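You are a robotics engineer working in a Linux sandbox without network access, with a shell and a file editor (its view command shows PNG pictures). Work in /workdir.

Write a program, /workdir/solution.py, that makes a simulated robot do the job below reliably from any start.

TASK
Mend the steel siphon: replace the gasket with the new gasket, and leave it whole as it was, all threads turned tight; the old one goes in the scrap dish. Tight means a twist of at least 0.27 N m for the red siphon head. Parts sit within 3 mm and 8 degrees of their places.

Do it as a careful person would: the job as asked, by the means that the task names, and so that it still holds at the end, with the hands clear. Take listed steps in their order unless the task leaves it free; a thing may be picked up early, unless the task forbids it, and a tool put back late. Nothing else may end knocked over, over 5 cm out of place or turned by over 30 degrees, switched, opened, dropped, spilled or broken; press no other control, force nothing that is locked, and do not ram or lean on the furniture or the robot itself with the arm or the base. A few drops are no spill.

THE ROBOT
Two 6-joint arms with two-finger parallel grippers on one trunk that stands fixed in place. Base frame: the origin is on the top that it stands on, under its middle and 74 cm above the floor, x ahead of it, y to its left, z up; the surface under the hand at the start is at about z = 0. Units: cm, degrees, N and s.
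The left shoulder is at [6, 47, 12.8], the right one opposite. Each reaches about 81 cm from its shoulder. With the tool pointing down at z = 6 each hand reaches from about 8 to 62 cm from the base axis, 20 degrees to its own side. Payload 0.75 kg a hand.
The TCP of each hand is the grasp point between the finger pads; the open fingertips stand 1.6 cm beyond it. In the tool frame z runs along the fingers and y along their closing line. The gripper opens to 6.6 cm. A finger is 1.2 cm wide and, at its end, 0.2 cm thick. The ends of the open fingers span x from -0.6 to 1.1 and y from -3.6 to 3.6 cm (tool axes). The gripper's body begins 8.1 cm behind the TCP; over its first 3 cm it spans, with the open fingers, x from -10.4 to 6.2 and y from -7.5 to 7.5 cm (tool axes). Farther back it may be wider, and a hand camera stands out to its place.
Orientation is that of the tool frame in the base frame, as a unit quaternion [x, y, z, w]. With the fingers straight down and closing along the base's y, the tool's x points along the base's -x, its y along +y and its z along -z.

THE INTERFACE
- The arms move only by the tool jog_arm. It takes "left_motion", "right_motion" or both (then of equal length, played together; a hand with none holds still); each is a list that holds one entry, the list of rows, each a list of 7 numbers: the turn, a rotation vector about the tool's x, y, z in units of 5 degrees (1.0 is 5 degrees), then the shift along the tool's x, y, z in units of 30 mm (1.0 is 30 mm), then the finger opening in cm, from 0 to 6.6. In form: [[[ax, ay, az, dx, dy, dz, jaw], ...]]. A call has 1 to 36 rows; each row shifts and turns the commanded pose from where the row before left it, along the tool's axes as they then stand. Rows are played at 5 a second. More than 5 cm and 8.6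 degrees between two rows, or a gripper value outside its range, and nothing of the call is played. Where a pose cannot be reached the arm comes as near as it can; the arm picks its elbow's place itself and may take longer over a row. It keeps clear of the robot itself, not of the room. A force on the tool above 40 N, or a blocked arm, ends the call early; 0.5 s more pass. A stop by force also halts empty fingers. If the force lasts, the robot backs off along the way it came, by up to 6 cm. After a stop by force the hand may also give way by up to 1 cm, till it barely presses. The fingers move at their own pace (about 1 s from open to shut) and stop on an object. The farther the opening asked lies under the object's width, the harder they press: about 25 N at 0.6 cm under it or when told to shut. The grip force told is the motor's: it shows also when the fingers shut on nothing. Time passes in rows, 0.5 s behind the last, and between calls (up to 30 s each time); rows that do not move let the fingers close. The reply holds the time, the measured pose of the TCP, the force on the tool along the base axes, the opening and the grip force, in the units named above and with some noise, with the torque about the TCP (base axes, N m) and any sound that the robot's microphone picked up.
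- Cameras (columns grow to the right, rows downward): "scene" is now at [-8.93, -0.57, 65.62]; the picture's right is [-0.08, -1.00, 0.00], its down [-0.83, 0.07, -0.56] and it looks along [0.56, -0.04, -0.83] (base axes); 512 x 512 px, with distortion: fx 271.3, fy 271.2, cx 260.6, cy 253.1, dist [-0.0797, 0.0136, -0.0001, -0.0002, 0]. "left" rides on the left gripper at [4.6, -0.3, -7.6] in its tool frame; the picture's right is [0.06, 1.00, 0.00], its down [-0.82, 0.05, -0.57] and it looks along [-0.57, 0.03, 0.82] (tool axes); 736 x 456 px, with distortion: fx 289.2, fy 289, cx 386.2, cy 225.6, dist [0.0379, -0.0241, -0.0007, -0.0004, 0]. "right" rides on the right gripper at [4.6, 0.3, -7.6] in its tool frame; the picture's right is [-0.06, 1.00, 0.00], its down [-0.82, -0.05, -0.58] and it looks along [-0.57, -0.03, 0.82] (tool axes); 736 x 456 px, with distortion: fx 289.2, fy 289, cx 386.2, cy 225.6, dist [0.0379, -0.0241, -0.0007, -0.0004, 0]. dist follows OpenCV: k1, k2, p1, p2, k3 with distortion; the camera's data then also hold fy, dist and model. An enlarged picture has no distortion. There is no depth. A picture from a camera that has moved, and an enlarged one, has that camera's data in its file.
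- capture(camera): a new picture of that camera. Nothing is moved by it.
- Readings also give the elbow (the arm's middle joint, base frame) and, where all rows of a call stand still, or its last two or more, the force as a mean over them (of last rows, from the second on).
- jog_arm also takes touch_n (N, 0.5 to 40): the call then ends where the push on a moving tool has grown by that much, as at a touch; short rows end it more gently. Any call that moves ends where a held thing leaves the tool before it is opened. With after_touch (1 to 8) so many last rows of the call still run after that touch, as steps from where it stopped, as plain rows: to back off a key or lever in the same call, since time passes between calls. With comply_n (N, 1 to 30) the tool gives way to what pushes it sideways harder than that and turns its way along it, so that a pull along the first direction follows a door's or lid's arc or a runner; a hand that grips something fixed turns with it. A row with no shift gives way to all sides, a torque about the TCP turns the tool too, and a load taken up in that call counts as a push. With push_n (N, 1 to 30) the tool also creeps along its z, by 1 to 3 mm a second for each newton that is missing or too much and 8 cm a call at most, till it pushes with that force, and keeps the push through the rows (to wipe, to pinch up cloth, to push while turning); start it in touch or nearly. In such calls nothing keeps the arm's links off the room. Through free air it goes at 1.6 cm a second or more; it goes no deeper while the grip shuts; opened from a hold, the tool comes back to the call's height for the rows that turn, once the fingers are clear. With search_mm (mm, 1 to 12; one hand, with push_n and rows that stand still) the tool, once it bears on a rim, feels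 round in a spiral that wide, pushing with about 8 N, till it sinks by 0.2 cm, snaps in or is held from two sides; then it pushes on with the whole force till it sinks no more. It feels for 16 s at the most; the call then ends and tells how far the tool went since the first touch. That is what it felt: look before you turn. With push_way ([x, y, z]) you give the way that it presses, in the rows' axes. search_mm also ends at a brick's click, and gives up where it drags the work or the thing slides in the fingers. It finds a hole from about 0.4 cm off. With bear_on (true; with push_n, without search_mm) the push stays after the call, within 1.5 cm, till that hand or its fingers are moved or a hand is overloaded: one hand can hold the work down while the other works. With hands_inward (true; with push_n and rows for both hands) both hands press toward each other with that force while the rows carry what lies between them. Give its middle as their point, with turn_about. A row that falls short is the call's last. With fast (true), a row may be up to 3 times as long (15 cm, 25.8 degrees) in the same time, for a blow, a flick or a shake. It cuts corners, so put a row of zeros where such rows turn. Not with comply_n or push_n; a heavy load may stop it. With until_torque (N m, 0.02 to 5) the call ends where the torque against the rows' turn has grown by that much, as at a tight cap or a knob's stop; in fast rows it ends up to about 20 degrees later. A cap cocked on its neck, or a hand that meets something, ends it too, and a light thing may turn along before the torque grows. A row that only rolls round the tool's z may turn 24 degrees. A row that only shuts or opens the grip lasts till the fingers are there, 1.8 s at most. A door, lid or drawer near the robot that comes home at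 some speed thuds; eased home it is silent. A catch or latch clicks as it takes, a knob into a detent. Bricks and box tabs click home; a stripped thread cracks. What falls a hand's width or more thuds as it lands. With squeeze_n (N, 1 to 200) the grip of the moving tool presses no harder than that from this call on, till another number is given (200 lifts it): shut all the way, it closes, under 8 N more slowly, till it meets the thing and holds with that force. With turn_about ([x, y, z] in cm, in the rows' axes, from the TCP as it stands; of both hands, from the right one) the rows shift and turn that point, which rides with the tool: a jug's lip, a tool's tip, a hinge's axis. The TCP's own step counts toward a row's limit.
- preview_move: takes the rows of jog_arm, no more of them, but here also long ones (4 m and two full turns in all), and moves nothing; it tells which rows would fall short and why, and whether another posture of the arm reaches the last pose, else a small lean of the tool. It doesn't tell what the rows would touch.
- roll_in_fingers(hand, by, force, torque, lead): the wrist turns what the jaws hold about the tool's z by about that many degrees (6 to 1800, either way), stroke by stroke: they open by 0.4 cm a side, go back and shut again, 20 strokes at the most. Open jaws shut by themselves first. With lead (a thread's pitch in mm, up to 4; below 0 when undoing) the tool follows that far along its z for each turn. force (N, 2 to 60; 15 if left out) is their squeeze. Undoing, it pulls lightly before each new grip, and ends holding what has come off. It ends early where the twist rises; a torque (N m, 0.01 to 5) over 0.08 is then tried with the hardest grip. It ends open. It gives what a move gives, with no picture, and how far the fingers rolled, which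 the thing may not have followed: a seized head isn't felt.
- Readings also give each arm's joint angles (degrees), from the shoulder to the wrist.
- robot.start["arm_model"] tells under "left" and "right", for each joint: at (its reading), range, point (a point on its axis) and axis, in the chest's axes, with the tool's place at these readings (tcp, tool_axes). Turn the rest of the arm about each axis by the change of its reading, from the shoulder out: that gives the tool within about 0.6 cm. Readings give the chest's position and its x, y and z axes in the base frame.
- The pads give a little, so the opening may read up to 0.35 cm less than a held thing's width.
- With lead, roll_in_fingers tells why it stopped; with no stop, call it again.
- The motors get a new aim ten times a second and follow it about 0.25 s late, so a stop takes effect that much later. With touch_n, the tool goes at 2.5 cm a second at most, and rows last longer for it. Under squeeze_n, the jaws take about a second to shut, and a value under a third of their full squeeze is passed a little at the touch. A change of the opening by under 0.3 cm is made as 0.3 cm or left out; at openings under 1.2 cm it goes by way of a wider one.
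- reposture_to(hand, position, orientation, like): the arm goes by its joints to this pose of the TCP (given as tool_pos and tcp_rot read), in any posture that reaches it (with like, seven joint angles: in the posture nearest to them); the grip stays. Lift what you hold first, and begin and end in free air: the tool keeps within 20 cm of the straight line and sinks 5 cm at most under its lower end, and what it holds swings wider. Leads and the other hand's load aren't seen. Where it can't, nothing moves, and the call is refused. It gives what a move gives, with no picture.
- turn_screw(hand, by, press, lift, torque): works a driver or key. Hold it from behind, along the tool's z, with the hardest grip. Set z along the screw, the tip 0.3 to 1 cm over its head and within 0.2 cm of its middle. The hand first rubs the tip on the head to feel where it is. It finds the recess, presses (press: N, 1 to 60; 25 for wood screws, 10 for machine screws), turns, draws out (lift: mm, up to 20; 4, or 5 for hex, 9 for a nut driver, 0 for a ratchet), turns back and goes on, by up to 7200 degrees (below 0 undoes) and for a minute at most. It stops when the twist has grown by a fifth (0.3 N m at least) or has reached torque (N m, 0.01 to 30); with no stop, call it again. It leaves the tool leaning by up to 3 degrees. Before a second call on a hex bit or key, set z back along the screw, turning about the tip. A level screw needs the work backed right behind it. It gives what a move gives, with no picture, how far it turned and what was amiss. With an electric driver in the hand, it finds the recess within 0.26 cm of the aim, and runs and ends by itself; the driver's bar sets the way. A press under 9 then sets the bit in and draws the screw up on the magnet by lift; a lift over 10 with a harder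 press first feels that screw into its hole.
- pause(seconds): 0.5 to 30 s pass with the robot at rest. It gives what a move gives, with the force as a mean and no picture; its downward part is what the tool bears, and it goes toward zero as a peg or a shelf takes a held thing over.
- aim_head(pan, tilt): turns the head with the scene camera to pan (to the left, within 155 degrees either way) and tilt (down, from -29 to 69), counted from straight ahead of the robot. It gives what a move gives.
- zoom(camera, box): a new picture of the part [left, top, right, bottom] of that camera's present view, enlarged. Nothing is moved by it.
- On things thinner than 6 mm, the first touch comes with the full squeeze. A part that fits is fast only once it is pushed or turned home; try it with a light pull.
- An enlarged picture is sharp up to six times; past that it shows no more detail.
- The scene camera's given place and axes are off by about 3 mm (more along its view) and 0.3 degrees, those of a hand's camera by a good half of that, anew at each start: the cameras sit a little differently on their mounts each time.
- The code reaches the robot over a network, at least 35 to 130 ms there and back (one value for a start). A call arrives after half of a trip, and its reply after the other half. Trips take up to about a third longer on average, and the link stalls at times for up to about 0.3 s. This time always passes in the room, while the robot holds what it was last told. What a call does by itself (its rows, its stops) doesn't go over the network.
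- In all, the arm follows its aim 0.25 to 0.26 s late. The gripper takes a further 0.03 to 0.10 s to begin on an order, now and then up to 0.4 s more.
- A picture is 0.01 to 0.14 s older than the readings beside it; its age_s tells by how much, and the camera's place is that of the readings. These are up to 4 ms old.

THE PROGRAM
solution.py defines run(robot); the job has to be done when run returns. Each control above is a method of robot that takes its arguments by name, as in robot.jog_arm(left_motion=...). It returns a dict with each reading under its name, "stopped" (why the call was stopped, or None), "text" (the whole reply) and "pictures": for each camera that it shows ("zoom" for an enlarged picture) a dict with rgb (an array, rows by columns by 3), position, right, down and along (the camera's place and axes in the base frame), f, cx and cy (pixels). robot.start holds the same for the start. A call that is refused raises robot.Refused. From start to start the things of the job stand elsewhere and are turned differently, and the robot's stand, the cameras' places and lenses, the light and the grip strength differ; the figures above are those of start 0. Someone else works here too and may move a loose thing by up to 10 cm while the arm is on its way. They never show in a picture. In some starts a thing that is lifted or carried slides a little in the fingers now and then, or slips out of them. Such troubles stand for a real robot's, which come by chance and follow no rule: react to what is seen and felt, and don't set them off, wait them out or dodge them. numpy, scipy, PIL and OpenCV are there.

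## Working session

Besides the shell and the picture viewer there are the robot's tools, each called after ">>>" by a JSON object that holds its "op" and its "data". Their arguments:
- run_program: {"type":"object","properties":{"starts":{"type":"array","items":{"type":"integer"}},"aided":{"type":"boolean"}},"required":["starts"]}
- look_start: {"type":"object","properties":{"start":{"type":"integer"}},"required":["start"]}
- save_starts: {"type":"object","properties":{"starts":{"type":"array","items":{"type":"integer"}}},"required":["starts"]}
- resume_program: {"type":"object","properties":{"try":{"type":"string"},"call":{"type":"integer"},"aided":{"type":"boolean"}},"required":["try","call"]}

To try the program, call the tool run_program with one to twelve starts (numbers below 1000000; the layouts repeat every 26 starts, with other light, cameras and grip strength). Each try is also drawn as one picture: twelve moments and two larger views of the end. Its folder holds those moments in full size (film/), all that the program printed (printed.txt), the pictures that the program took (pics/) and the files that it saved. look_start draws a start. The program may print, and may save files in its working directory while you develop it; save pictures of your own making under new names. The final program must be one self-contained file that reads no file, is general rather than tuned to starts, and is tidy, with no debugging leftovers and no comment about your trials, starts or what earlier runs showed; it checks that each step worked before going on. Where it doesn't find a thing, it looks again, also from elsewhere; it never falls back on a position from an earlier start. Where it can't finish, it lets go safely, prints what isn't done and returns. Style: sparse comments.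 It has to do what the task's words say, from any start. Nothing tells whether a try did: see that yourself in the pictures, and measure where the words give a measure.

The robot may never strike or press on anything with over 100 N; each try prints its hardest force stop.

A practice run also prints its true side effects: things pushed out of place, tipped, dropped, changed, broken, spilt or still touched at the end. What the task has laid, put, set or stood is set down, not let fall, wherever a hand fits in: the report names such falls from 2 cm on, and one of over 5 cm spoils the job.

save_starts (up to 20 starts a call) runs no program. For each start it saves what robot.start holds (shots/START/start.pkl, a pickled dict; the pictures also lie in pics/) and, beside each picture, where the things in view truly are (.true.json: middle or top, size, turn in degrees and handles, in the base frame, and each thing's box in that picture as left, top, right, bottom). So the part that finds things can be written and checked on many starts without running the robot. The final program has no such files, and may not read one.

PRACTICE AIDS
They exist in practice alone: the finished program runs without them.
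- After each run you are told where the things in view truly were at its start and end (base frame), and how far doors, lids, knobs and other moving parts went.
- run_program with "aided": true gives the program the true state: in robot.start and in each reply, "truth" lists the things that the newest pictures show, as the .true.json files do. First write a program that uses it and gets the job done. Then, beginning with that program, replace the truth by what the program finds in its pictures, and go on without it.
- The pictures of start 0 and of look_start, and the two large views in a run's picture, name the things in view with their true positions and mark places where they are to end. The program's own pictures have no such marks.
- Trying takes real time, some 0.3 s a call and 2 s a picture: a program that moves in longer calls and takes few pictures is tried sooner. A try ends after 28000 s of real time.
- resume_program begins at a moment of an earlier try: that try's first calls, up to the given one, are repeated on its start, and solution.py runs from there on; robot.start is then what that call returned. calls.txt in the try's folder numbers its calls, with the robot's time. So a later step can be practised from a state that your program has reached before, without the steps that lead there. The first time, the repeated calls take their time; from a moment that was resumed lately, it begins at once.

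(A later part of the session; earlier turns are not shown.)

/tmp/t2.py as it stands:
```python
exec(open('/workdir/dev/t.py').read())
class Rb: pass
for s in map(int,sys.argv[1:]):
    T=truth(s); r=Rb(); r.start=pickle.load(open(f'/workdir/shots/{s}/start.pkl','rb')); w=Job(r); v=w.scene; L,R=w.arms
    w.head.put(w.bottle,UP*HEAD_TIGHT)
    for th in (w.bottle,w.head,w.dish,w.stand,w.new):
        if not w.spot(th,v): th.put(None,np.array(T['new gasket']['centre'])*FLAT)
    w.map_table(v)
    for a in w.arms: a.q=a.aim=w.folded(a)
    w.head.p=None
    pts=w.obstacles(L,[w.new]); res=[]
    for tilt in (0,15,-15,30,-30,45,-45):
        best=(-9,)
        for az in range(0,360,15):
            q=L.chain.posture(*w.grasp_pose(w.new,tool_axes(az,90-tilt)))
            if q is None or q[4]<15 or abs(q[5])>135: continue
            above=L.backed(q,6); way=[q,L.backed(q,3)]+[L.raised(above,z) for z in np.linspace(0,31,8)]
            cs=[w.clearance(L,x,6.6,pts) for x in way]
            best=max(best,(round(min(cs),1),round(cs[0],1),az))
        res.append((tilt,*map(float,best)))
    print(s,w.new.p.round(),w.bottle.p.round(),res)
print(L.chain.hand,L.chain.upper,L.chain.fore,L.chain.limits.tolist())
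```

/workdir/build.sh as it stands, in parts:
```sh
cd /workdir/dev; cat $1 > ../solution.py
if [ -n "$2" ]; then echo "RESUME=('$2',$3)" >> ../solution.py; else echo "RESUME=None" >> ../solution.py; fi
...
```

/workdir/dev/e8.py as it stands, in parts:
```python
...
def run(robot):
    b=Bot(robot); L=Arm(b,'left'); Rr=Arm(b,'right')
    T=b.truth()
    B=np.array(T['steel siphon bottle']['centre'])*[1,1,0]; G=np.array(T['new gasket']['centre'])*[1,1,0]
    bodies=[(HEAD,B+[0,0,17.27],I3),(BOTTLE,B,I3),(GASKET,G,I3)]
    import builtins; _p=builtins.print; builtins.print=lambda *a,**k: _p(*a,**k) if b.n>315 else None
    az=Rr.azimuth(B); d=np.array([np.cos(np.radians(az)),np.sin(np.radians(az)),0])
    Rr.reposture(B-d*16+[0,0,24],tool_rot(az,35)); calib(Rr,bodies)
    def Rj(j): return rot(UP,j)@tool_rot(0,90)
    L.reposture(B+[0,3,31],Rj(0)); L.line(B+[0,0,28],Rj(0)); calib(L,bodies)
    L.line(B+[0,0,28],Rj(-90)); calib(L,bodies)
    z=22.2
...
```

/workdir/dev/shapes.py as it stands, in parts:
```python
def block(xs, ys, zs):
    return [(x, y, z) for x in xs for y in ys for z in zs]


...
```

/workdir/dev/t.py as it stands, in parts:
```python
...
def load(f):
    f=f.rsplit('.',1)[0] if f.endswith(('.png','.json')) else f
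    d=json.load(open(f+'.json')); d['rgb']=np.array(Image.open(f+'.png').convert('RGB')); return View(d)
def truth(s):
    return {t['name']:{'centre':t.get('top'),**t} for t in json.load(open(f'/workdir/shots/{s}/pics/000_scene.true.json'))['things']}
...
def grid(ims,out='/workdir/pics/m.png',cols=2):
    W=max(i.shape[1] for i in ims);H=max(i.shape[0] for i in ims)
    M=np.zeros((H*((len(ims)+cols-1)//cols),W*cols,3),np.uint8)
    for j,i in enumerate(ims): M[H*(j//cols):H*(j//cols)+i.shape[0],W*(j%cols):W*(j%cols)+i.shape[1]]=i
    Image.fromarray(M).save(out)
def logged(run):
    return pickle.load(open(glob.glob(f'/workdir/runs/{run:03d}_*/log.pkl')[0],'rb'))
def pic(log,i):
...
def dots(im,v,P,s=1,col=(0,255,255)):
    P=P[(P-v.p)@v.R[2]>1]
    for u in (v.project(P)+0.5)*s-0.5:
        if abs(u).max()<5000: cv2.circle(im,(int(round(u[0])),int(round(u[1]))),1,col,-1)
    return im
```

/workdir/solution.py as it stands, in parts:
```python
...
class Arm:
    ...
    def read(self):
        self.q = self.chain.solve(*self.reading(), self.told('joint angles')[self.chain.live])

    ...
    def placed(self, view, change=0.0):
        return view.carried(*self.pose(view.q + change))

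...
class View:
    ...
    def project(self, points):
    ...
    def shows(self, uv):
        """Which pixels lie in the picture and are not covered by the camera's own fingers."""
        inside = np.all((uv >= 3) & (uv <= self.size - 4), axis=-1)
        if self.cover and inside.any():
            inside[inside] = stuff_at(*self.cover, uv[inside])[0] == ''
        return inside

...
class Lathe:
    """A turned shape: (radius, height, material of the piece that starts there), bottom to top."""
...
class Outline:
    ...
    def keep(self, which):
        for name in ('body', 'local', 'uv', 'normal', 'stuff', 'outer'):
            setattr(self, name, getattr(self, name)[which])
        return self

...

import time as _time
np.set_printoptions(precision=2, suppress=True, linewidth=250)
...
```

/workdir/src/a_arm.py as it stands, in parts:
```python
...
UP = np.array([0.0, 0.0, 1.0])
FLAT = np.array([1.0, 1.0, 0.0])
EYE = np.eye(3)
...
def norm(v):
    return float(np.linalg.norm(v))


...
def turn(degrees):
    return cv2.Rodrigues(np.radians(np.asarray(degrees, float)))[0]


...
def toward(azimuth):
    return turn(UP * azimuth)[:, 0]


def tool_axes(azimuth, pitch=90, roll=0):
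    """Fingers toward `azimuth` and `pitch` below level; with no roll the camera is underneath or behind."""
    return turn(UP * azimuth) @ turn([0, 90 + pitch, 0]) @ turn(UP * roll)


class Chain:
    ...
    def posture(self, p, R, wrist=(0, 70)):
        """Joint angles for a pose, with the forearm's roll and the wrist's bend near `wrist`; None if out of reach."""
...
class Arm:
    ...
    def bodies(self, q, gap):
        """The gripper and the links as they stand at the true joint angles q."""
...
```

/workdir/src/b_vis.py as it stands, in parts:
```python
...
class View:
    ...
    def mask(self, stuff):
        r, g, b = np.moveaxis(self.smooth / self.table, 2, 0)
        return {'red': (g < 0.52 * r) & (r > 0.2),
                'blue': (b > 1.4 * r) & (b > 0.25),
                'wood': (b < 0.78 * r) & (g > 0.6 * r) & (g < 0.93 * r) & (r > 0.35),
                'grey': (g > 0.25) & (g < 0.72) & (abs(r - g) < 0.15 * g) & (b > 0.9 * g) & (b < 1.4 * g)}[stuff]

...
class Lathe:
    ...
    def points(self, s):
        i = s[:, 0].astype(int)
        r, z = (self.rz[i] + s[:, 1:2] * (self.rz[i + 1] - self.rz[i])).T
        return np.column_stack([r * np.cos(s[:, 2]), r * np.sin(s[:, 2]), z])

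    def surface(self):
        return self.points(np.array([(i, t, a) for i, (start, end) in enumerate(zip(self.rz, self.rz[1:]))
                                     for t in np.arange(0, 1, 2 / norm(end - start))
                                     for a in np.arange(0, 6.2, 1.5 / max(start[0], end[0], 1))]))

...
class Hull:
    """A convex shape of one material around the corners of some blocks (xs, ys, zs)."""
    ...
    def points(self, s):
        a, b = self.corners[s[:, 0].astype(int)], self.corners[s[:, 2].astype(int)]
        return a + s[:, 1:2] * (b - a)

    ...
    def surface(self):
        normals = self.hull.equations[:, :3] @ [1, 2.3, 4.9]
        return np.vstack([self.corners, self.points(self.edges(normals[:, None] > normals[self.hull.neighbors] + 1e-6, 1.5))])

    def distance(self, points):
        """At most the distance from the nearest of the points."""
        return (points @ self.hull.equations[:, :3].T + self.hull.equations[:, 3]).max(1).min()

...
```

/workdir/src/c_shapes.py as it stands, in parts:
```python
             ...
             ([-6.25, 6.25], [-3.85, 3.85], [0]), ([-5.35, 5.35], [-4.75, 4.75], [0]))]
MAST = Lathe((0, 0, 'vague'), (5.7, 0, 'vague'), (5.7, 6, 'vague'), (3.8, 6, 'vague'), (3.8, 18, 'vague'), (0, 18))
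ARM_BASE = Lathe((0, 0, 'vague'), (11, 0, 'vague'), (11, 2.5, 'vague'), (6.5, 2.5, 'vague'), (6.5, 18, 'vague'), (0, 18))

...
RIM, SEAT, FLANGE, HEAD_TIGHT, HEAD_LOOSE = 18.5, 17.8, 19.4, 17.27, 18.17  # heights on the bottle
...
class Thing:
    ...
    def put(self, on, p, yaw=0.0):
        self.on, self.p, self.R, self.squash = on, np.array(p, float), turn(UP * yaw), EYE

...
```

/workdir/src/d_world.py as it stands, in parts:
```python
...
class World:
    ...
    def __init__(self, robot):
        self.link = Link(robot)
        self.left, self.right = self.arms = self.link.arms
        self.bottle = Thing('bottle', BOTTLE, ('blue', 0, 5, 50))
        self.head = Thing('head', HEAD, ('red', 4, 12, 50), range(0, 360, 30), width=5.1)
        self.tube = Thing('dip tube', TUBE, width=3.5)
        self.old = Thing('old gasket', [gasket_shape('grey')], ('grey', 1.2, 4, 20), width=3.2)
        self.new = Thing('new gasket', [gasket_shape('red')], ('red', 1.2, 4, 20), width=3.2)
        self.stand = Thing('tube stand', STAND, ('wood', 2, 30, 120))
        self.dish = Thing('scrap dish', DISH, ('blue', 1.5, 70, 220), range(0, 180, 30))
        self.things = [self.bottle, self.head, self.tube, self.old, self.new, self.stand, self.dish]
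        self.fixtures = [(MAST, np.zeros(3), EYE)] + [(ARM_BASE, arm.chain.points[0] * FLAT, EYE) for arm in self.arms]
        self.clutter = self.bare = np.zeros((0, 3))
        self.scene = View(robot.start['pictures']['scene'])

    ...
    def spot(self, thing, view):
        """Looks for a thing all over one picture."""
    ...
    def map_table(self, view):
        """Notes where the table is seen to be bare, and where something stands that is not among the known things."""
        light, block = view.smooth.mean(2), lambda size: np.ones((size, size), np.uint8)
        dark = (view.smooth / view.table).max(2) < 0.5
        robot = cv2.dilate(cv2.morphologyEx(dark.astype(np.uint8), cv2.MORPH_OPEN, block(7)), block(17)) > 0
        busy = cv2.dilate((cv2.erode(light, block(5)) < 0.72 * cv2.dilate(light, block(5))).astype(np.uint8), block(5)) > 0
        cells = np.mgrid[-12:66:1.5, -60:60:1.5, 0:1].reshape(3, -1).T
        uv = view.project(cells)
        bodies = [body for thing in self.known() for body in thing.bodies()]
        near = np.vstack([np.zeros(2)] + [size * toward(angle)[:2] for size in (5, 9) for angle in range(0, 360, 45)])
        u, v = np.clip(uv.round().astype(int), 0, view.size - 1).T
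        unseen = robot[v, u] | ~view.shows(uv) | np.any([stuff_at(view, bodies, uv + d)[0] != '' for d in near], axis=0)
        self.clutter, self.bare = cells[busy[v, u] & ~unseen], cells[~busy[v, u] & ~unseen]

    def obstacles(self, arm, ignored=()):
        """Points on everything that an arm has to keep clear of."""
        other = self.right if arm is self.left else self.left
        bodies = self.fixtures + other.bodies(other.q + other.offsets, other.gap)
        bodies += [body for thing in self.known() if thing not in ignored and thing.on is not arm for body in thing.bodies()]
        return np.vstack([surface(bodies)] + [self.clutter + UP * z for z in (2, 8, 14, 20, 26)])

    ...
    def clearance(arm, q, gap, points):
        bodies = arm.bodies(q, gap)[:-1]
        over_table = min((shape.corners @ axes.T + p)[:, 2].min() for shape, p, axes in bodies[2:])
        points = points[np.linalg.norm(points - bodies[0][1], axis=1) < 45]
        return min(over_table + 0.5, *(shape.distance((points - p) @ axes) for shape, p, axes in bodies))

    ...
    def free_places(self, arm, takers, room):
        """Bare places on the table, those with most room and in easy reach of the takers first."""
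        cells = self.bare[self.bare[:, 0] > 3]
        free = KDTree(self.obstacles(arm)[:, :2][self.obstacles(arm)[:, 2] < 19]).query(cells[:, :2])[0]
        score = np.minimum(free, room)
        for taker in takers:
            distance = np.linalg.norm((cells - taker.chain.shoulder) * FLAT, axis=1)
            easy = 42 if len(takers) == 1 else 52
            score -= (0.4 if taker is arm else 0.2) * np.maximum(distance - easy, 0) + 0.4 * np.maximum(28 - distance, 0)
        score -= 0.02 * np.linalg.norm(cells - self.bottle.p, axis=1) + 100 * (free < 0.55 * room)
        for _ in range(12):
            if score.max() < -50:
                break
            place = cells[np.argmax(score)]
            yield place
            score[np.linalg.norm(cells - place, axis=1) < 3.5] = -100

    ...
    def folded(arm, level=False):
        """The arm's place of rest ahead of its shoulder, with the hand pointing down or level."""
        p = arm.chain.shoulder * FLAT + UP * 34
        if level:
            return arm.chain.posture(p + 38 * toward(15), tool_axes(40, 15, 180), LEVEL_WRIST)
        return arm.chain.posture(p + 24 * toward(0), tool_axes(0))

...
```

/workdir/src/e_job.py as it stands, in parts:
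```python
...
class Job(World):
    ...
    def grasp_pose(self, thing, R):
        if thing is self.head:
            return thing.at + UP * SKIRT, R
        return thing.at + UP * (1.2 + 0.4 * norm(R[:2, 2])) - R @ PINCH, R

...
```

View /workdir/pics/m.png

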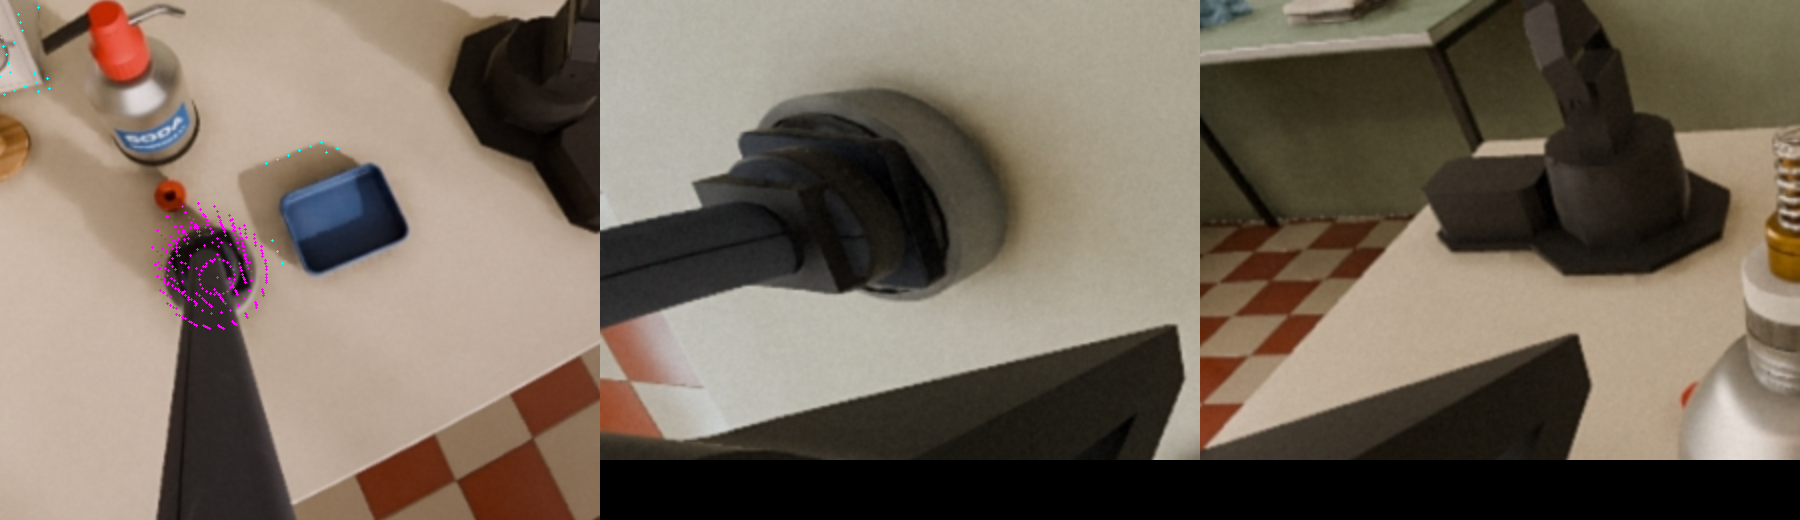

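```bash
cd /workdir; cat >> dev/t.py <<'E'
def replay(run,upto,src=None):
    """runs the run's own solution on its log up to a call; gives the job and the placed views of its gauges"""
    import types,os,io,contextlib
    d=glob.glob(f'/workdir/runs/{run:03d}_*')[0]; text=open(d+'/solution.py').read().split('import time as _time')[0]
    ns={}; exec(text,ns); st,log=logged(run); got={}
    class Stop(BaseException): pass
    class Rb:
        start=st; Refused=KeyError; n=0
        def __getattr__(s,name):
            def call(**k):
                if s.n>=min(upto,len(log)): raise Stop
                assert log[s.n][0]==name,(s.n,name,log[s.n][0]); s.n+=1; r=log[s.n-1][2]
                if isinstance(r,str): raise KeyError(r)
                return r
            return call
    rb=Rb(); G=ns['World'].gauge; keep={}
    def g(self,views,sought,*a,**k):
        import copy as C
        keep['job']=self; n=rb.n
        snap=lambda: ({t.name:(t.on,None if t.p is None else t.p.copy(),t.R.copy(),t.squash) for t in self.things},[(x.offsets.copy(),x.q.copy(),x.gauged_at,x.held,x.aim) for x in self.arms],dict(self.link.state))
        got[n]=dict(views=views,sought=sought,args=(a,k),before=snap())
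        try: return G(self,views,sought,*a,**k)
        finally: got[n]['after']=snap(); got[n]['placed']=[v.arm.placed(v) if v.arm else v for v in views]
    ns['World'].gauge=g
    with contextlib.suppress(Stop,ns['Miss']),contextlib.redirect_stdout(io.StringIO()): ns['run'](rb)
    ns['World'].gauge=G
    return keep['job'],got,ns
def restore(job,snap):
    for t in job.things: t.on,t.p,t.R,t.squash=snap[0][t.name]
    for a,s in zip(job.arms,snap[1]): a.offsets,a.q,a.gauged_at,a.held,a.aim=s
    job.link.state=dict(snap[2])
E
cat > /tmp/t3.py <<'E'
exec(open('/workdir/dev/t.py').read())
t=time.time(); job,got,ns=replay(27,999); print(time.time()-t, list(got))
M=Lathe((0,0,'x'),(5.2,0,'x'),(5.2,4.2,'x'),(3.3,5,'x'),(3.3,14,'x'),(0,14))
ims=[]
for n in got:
    for v in got[n]['placed']:
        if v.rgb.shape[1]==736 and v.dist.any():
            uv=v.project([[0,0,0],[0,0,14.]])
            if (np.array([0,0,7.])-v.p)@v.R[2]>5 and v.shows(uv).all():
                im=cv2.resize(v.rgb,None,fx=2,fy=2); im=np.clip(im*1.6,0,255).astype(np.uint8)
                a=np.radians(np.arange(0,360,10))
                for r,z in M.rz[1:-1]: dots(im,v,np.c_[r*np.cos(a),r*np.sin(a),0*a+z],2)
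                c=np.clip(uv.mean(0)*2,200,[1272,712]).astype(int); ims.append(im[c[1]-200:c[1]+200,c[0]-200:c[0]+200]); print(n,v.p.round(),end=' ')
grid([ims[i] for i in np.linspace(0,len(ims)-1,8).astype(int)],cols=4)
E
python3 /tmp/t3.py
```

```text
53.740161180496216 [15, 23, 42, 63, 80, 101, 121, 140, 158, 182, 207, 213, 223, 234, 240, 297, 321, 327, 343, 350, 365, 379, 390, 397, 412, 425, 431, 452, 460, 468, 491]
23 [25. 10. 37.] 42 [30.  8. 36.] 63 [30.  8. 36.] 80 [30.  8. 37.] 101 [30.  8. 37.] 121 [30.  8. 37.] 140 [30.  8. 37.] 158 [26. 10. 37.] 491 [30.  8. 37.] 
```

View /workdir/pics/m.png

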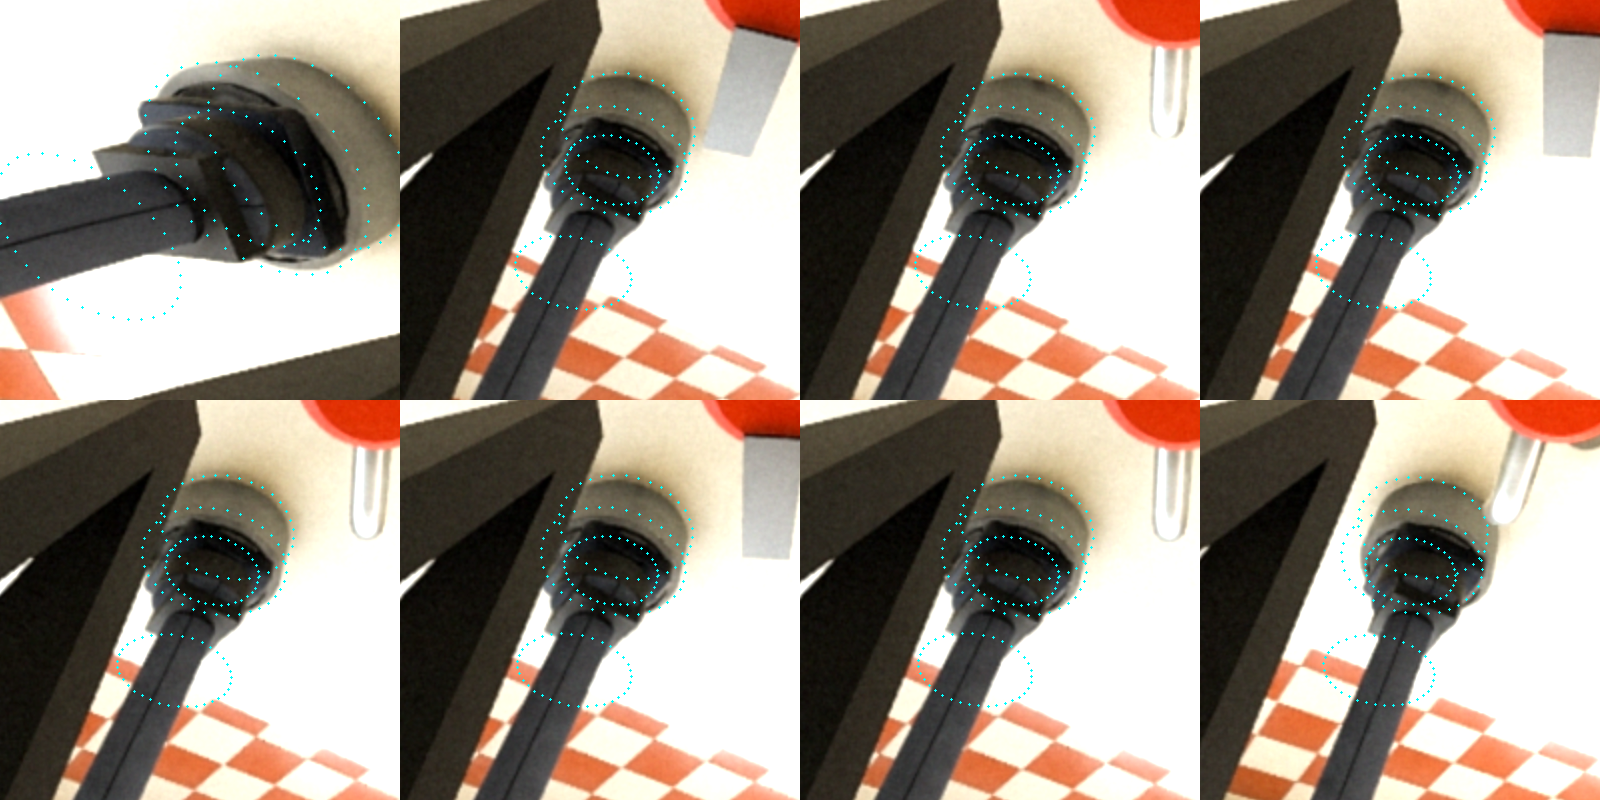

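```bash
cd /workdir; cp -r src /tmp/src_v1; python3 - <<'E'
def sub(p,*pairs):
    s=open(p).read()
    for a,b in pairs:
        assert s.count(a)==1,(p,s.count(a),a)
        s=s.replace(a,b)
    open(p,'w').write(s)
sub('src/c_shapes.py',
("""MAST = Lathe((0, 0, 'vague'), (5.7, 0, 'vague'), (5.7, 6, 'vague'), (3.8, 6, 'vague'), (3.8, 18, 'vague'), (0, 18))
""","""MAST = [Lathe((0, 0, 'vague'), (5.1, 0, 'vague'), (5.1, 5.5, 'vague'), (4.2, 6, 'vague'), (3.5, 10.5, 'vague'), (0, 10.5)),
        Hull('vague', ([-2.5, 2.3], [-2, 2], [9]), ([-18, -8], [-2.2, 2.2], [33]))]
"""))
sub('src/d_world.py',
("self.fixtures = [(MAST, np.zeros(3), EYE)] + [(ARM_BASE, arm.chain.points[0] * FLAT, EYE) for arm in self.arms]",
 "self.fixtures = [(shape, np.zeros(3), EYE) for shape in MAST]\n        self.fixtures += [(ARM_BASE, arm.chain.points[0] * FLAT, EYE) for arm in self.arms]"),
("""        busy = cv2.dilate((cv2.erode(light, block(5)) < 0.72 * cv2.dilate(light, block(5))).astype(np.uint8), block(5)) > 0
""","""        edges = cv2.erode(light, block(5)) < 0.72 * cv2.dilate(light, block(5))
        lines = light < 0.75 * cv2.morphologyEx(light, cv2.MORPH_CLOSE, block(7))
        edges, lines = (cv2.dilate(mask.astype(np.uint8), block(7)) > 0 for mask in (edges, lines))
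"""),
("cells[busy[v, u] & ~unseen], cells[~busy[v, u] & ~unseen]","cells[lines[v, u] & ~unseen], cells[~edges[v, u] & ~unseen]"),
)
E
cat > /tmp/t4.py <<'E'
exec(open('/workdir/dev/t.py').read())
class Rb: pass
ims=[]
for s in map(int,sys.argv[1:]):
    T=truth(s); r=Rb(); r.start=pickle.load(open(f'/workdir/shots/{s}/start.pkl','rb')); w=Job(r); v=w.scene; L,R=w.arms
    w.head.put(w.bottle,UP*HEAD_TIGHT)
    for th in (w.bottle,w.head,w.dish,w.stand,w.new):
        if not w.spot(th,v): th.put(None,np.array(T['new gasket']['centre'])*FLAT)
    w.map_table(v)
    ims.append(dots(cv2.resize(v.rgb,(400,400)),v,w.clutter,400/512)[60:340])
    l=T['leaflet']; e=toward(l['yaw']); n=toward(l['yaw']+90); c=np.array(l['centre'])*FLAT
    foot=np.array([c-n*l['size'][1]/2+e*t for t in np.arange(-21,21.1,3)]); foot=foot[np.linalg.norm(foot-L.chain.shoulder*FLAT,axis=1)<60]
    stray=w.clutter[(abs((w.clutter-c)@n)>14)&(w.clutter[:,0]<45)&(abs(w.clutter[:,1])<45)]
    print(s,'foot to clutter',KDTree(w.clutter).query(foot)[0].round().astype(int),'stray',stray[:4,:2].tolist(),len(stray))
grid(ims[:12],cols=4)
E
python3 /tmp/t4.py 6 0 1 2 3 4 5 7 8 9 10 11 $(seq 12 25); python3 /tmp/t2.py 6 | cut -c1-230
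```

```text
6 foot to clutter [12 10  9  9  9  7  4  2  1  0  0  3  4  1  1] stray [] 0
0 foot to clutter [3 1 2 4 7 8 5 3 2 2 3 5 6 7 9] stray [] 0
6 [11.  2.  0.] [21.  0.  0.] [(0, -0.3, -0.3, 210.0), (15, -0.0, -0.0, 30.0), (-15, -0.1, -0.1, 165.0), (30, -0.0, -0.0, 285.0), (-30, -1.1, -1.1, 255.0), (45, -1.3, -1.3, 300.0), (-45, -1.3, -1.3, 120.0)]
19.97273641742663 30.5896878048796 30.00016999951834 [[-175.0, 175.0], [-104.0, 70.0], [2.0, 178.0], [-175.0, 175.0], [-105.0, 126.0], [-175.0, 175.0]]Traceback (most recent call last):
  File "/tmp/t4.py", line 11, in <module>
    l=T['leaflet']; e=toward(l['yaw']); n=toward(l['yaw']+90); c=np.array(l['centre'])*FLAT
      ~^^^^^^^^^^^
KeyError: 'leaflet'
```

View /workdir/pics/m.png

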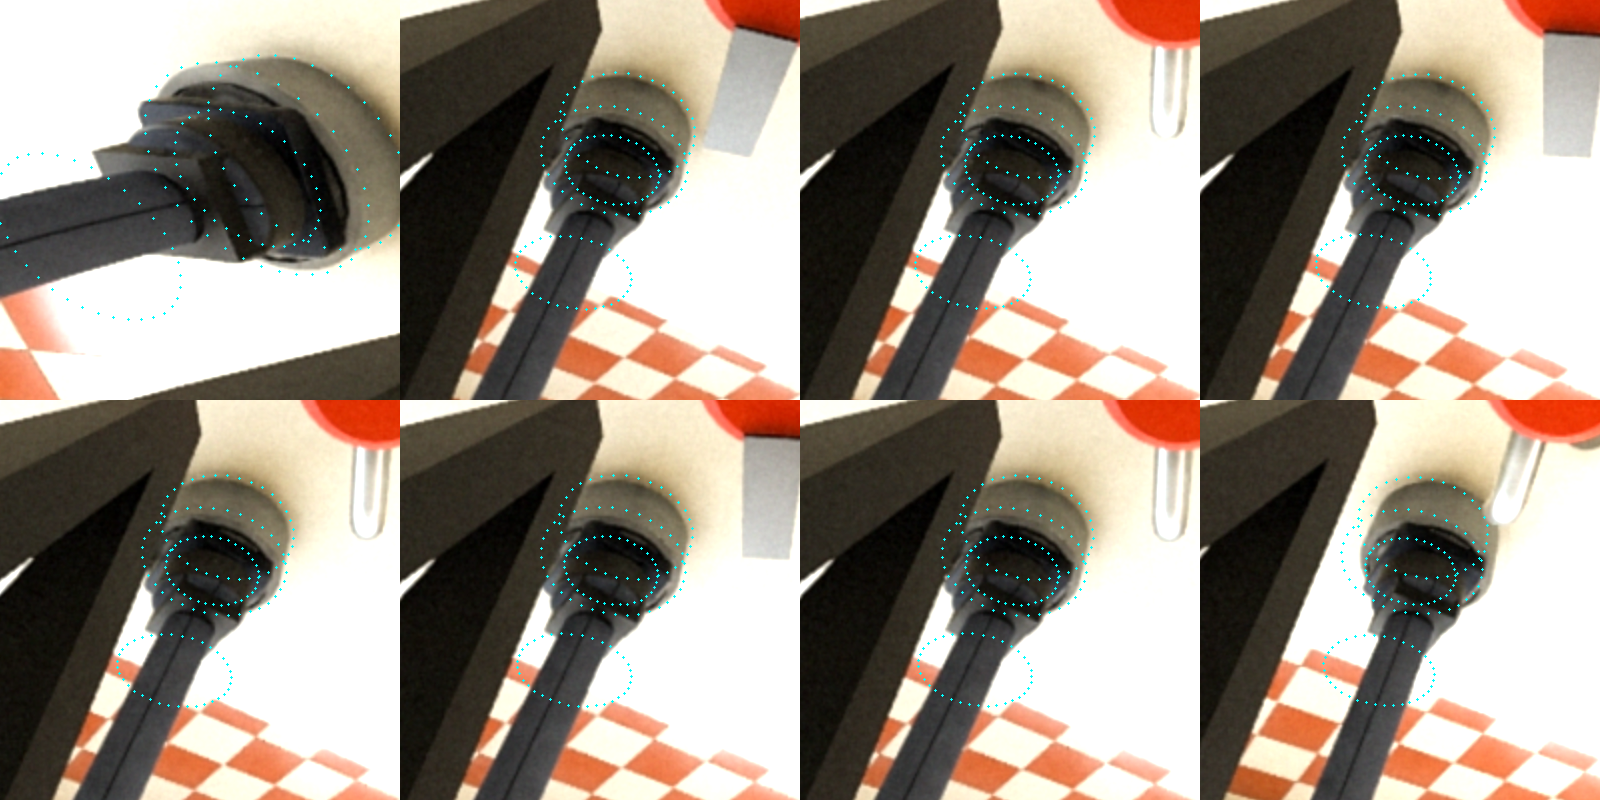

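```bash
cd /workdir; sed -i 's/lines = light < 0.75 \*/lines = light < 0.87 */' src/d_world.py; sed -i "s/    l=T\['leaflet'\];/    if 'leaflet' not in T: continue\n    l=T['leaflet'];/" /tmp/t4.py;  python3 /tmp/t4.py 6 0 1 2 3 4 5 7 8 9 10 11 $(seq 12 25)
```

```text
6 foot to clutter [3 1 1 4 2 1 2 2 1 0 0 3 3 1 1] stray [] 0
0 foot to clutter [3 1 1 0 0 0 0 0 1 1 1 1 1 0 1] stray [] 0
2 foot to clutter [4 1 1 2 2 1 2 2 2 1 1 2 3 5 7] stray [] 0
3 foot to clutter [ 1  1  0  1  0  0  1  0  2  1  1  4  7 10 13] stray [] 0
4 foot to clutter [7 4 1 1 1 1 1 1 1 1 1 1 1 2 5] stray [] 0
5 foot to clutter [13 10  7  4  1  1  1  1  1  1  1  1  2  3  1] stray [] 0
7 foot to clutter [12  9  6  4  1  1  1  2  2  1  1  1  1  1  1] stray [] 0
8 foot to clutter [3 1 0 2 2 2 2 3 0 0 1 1 2 1 2] stray [] 0
11 foot to clutter [14 11  8  5  2  1  1  1  1  1  1  1  3  3  1] stray [] 0
12 foot to clutter [2 1 1 1 0 0 0 1 1 0 0 0 1 1 4] stray [] 0
13 foot to clutter [3 1 0 1 1 1 0 2 1 1 0 0 3 6 9] stray [] 0
14 foot to clutter [1 1 0 0 0 1 1 0 0 2 3 1 0 2 2] stray [] 0
15 foot to clutter [3 1 1 1 0 1 1 1 1 2 2 1 1 1 1] stray [] 0
16 foot to clutter [3 0 1 0 2 0 0 0 0 0 0 2 3 0 2] stray [] 0
17 foot to clutter [ 3  2  1  1  1  1  1  2  2  1  2  5  8 11 14] stray [] 0
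18 foot to clutter [2 0 0 0 0 1 1 1 1 2 3 3 2 1 0] stray [] 0
20 foot to clutter [2 0 0 1 0 1 1 1 1 2 2 1 1 1 3] stray [] 0
21 foot to clutter [3 1 1 0 0 1 0 1 0 2 3 3 1 1 1] stray [] 0
23 foot to clutter [4 2 0 0 1 1 0 0 1 1 0 1 2 3 4] stray [] 0
24 foot to clutter [3 1 0 0 1 1 0 1 1 2 2 1 1 1 2] stray [] 0
25 foot to clutter [ 2  0  0  0  1  0  0  1  1  0  1  3  6  9 10] stray [] 0
```

View /workdir/pics/m.png

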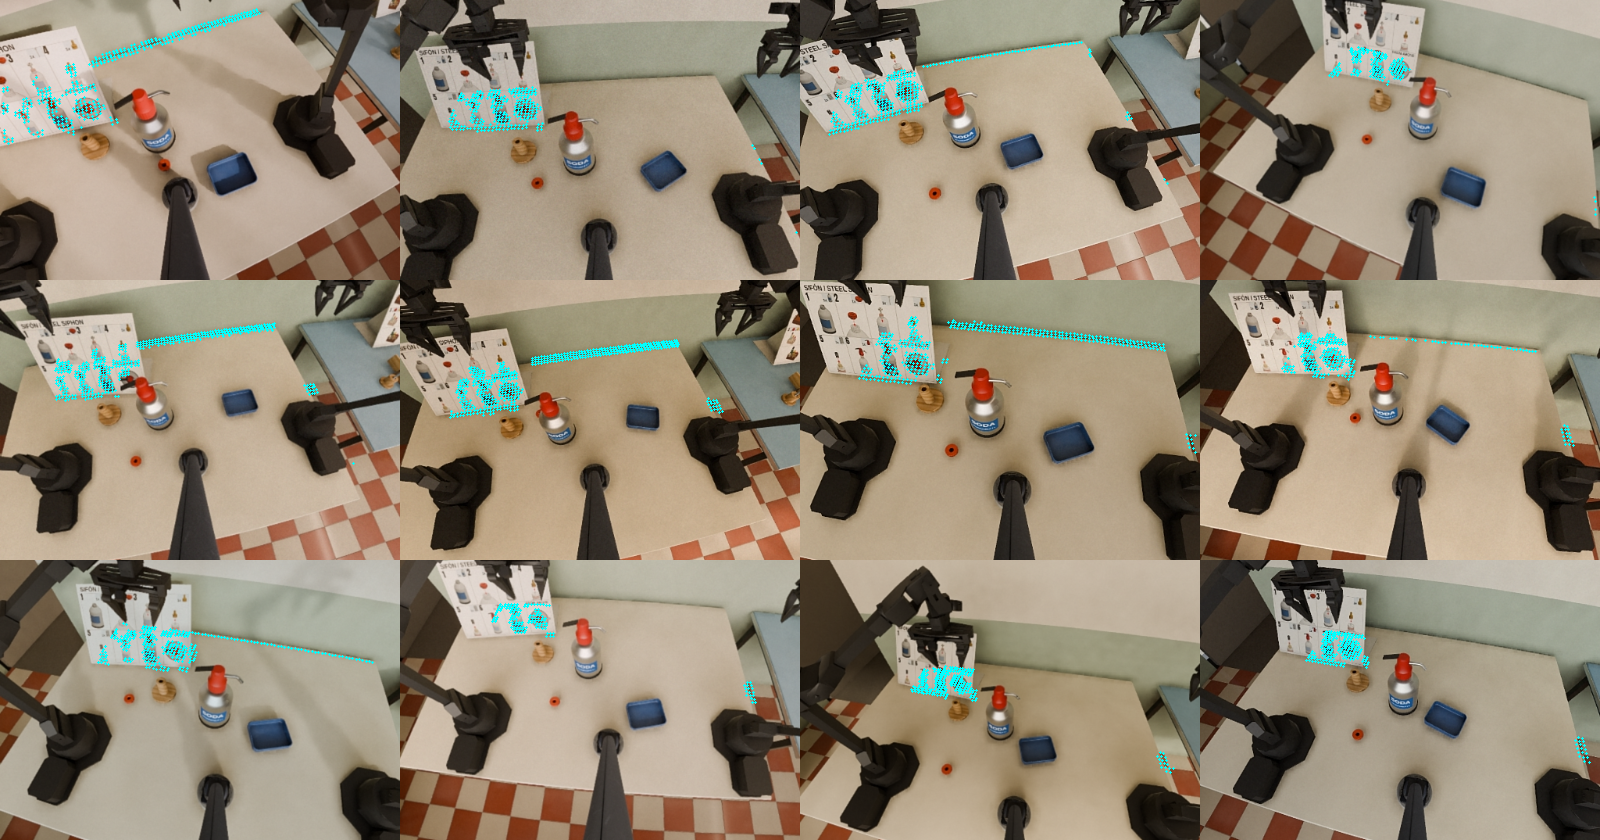

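```bash
cd /workdir; sed -i 's/cells = np.mgrid\[-12:66:1.5, -60:60:1.5, 0:1\]/cells = np.mgrid[-12:66:1.5, -66:72:1.5, 0:1]/; s/cells = self.bare\[self.bare\[:, 0\] > 3\]/cells = self.bare[(self.bare[:, 0] > 3) \& (abs(self.bare[:, 1]) < 50)]/' src/d_world.py
cat > /tmp/t5.py <<'E'
exec(open('/workdir/dev/t.py').read())
class Rb: pass
s=6
T=truth(s); r=Rb(); r.start=pickle.load(open(f'/workdir/shots/{s}/start.pkl','rb')); w=Job(r); v=w.scene; L,R=w.arms
w.head.put(w.bottle,UP*HEAD_TIGHT)
for th in (w.bottle,w.head,w.dish,w.stand,w.new): w.spot(th,v)
w.new.p=np.array(T['new gasket']['centre'])*FLAT; w.bottle.p=np.array(T['steel siphon bottle']['centre'])*FLAT; print(w.new.p,w.bottle.p,w.stand.p,w.dish.p)
w.map_table(v)
for a in w.arms: a.q=a.aim=w.folded(a)
w.head.p=None
for A in (L,R):
  pts=w.obstacles(A,[w.new]); res=[]
  for tilt in range(-60,61,10):
    best=(-9,)
    for az in range(0,360,10):
        for wr in ((0,70),(0,-40)):
          q=A.chain.posture(*w.grasp_pose(w.new,tool_axes(az,90-tilt)),wr)
          if q is None: continue
          best=max(best,(round(float(w.clearance(A,q,5.5,pts)),1),az,*map(int,q[3:])))
    res.append((tilt,*best))
  print(A.side,res)
E
python3 /tmp/t5.py
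```

```text
[10.8  1.3  0. ] [20.6  0.   0. ] [25.58 20.62  0.  ] [  0.12 -15.92   0.  ]
left [(-60, -2.0, 210, -43, 109, -46), (-50, 0.0, 110, -131, 22, -32), (-40, 0.6, 100, -90, 3, -85), (-30, 0.2, 100, -9, 16, -166), (-20, -0.2, 110, -10, 33, -155), (-10, 0.3, 160, -11, 56, -105), (0, -0.1, 140, 0, 61, -135), (10, -0.1, 30, -9, 68, 121), (20, 0.0, 340, -23, 53, 85), (30, 0.0, 290, -25, 21, 39), (40, 0.6, 280, 110, -3, -106), (50, 0.9, 280, 16, -16, -11), (60, 1.0, 280, 10, -34, -5)]
right [(-60, -2.0, 320, 77, 60, 47), (-50, -1.0, 300, 86, 36, 56), (-40, -0.4, 260, -58, 4, -117), (-30, 0.2, 100, -7, 115, -14), (-20, -0.2, 110, -7, 94, -21), (-10, 0.4, 150, -9, 72, -58), (0, -0.1, 140, 0, 65, -55), (10, -0.1, 40, -8, 55, 51), (20, 0.0, 340, 160, -75, -62), (30, 0.0, 290, -11, 109, 157), (40, -0.4, 80, -45, 5, 49), (50, -0.3, 80, 20, -14, -15), (60, -0.3, 80, 11, -31, -6)]
```

```bash
cd /workdir; cat > /tmp/t3.py <<'E'
exec(open('/workdir/dev/t.py').read())
job,got,ns=replay(27,999)
ims=[]
for n,k,arm in ((297,1,0),(452,1,0),(390,1,1),(343,1,0)):
    restore(job,got[n]['after']); v=got[n]['placed'][k]; A=job.arms[arm]
    im=np.clip(v.rgb.astype(float)**0.6*10,0,255).astype(np.uint8).copy()
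    P=surface(A.bodies(A.q+A.offsets,A.gap)[:4]); ims.append(dots(im,v,P)); print(n,A.gap)
grid(ims,cols=2)
print(truth(6)['scrap dish']['centre'])
E
python3 /tmp/t3.py
```

```text
297 3.13
452 5.15
390 3.4
343 3.13
[0.1, -16.2, 0.4]
```

View /workdir/pics/m.png

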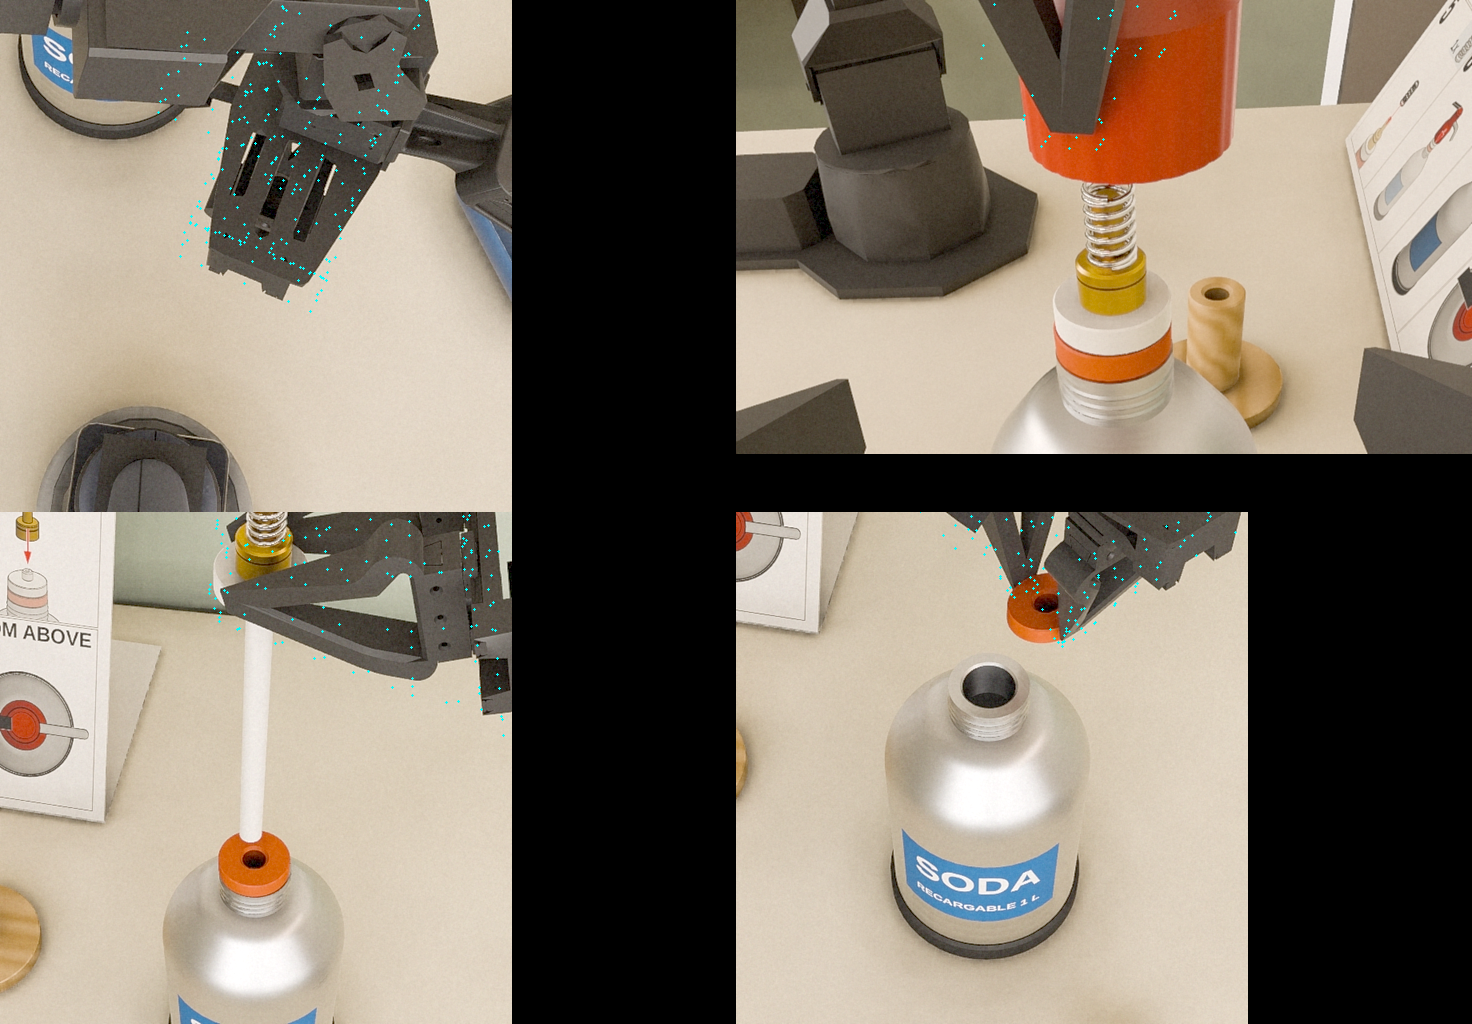

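```bash
cd /workdir; python3 - <<'E'
s=open('/tmp/t5.py').read()
s=s[:s.index('for A in')]+'''
A=L; pts=w.obstacles(A,[w.new]); res=[]
for tilt in range(-35,36,5):
  for side in (0,-8,8):
    for az in range(0,360,5):
        q=A.chain.posture(*w.grasp_pose(w.new,tool_axes(az,90-tilt)@turn([side,0,0])))
        if q is None or q[4]<12: continue
        b=A.bodies(q,5.0)[:-1]; P=pts[np.linalg.norm(pts-b[0][1],axis=1)<45]
        res.append((round(float(w.clearance(A,q,5.0,pts)),1),tilt,side,az,*map(int,q[3:]),[round(float(sh.distance((P-p)@ax)),1) for sh,p,ax in b]))
for r in sorted(res)[::-1][:8]: print(r)
for r in [r for r in sorted(res)[::-1] if r[2]==0][:6]: print(r)
'''
open('/tmp/t6.py','w').write(s)
E
python3 /tmp/t6.py
```

```text
[10.8  1.3  0. ] [20.6  0.   0. ] [25.58 20.62  0.  ] [  0.12 -15.92   0.  ]
(0.6, -10, 0, 215, -8, 70, -53, [1.0, 0.6, 1.3, 0.8, 0.6, 1.7, 4.1])
(0.6, -15, 8, 210, -9, 82, -58, [0.7, 1.3, 0.8, 0.6, 0.6, 1.5, 4.4])
(0.6, -30, -8, 115, -8, 15, -154, [0.6, 0.8, 0.9, 1.5, 5.3, 2.6, 7.1])
(0.5, 20, 8, 345, -24, 44, 91, [0.8, 3.2, 0.6, 0.5, 0.6, 1.2, 3.3])
(0.5, -10, -8, 170, -10, 47, -95, [2.9, 1.8, 2.1, 0.5, 0.5, 2.2, 4.6])
(0.5, -25, -8, 120, -8, 22, -149, [0.7, 0.5, 0.5, 1.2, 5.0, 2.4, 6.8])
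(0.4, 35, 8, 300, -41, 12, 63, [0.4, 1.2, 0.6, 4.2, 2.1, 3.4, 6.4])
(0.4, 35, 0, 285, -34, 12, 43, [0.6, 0.8, 0.4, 3.9, 2.7, 3.2, 6.7])
(0.6, -10, 0, 215, -8, 70, -53, [1.0, 0.6, 1.3, 0.8, 0.6, 1.7, 4.1])
(0.4, 35, 0, 285, -34, 12, 43, [0.6, 0.8, 0.4, 3.9, 2.7, 3.2, 6.7])
(0.4, 30, 0, 285, -17, 19, 26, [0.5, 0.4, 0.4, 3.9, 2.7, 2.7, 6.6])
(0.4, -10, 0, 150, -10, 54, -115, [2.2, 0.5, 0.4, 0.7, 1.3, 1.8, 4.0])
(0.4, -30, 0, 105, -19, 17, -151, [0.6, 0.5, 0.4, 2.5, 5.0, 2.7, 6.7])
(0.3, 15, 0, 40, -11, 75, 132, [0.4, 0.3, 0.6, 0.7, 1.0, 1.5, 4.1])
```

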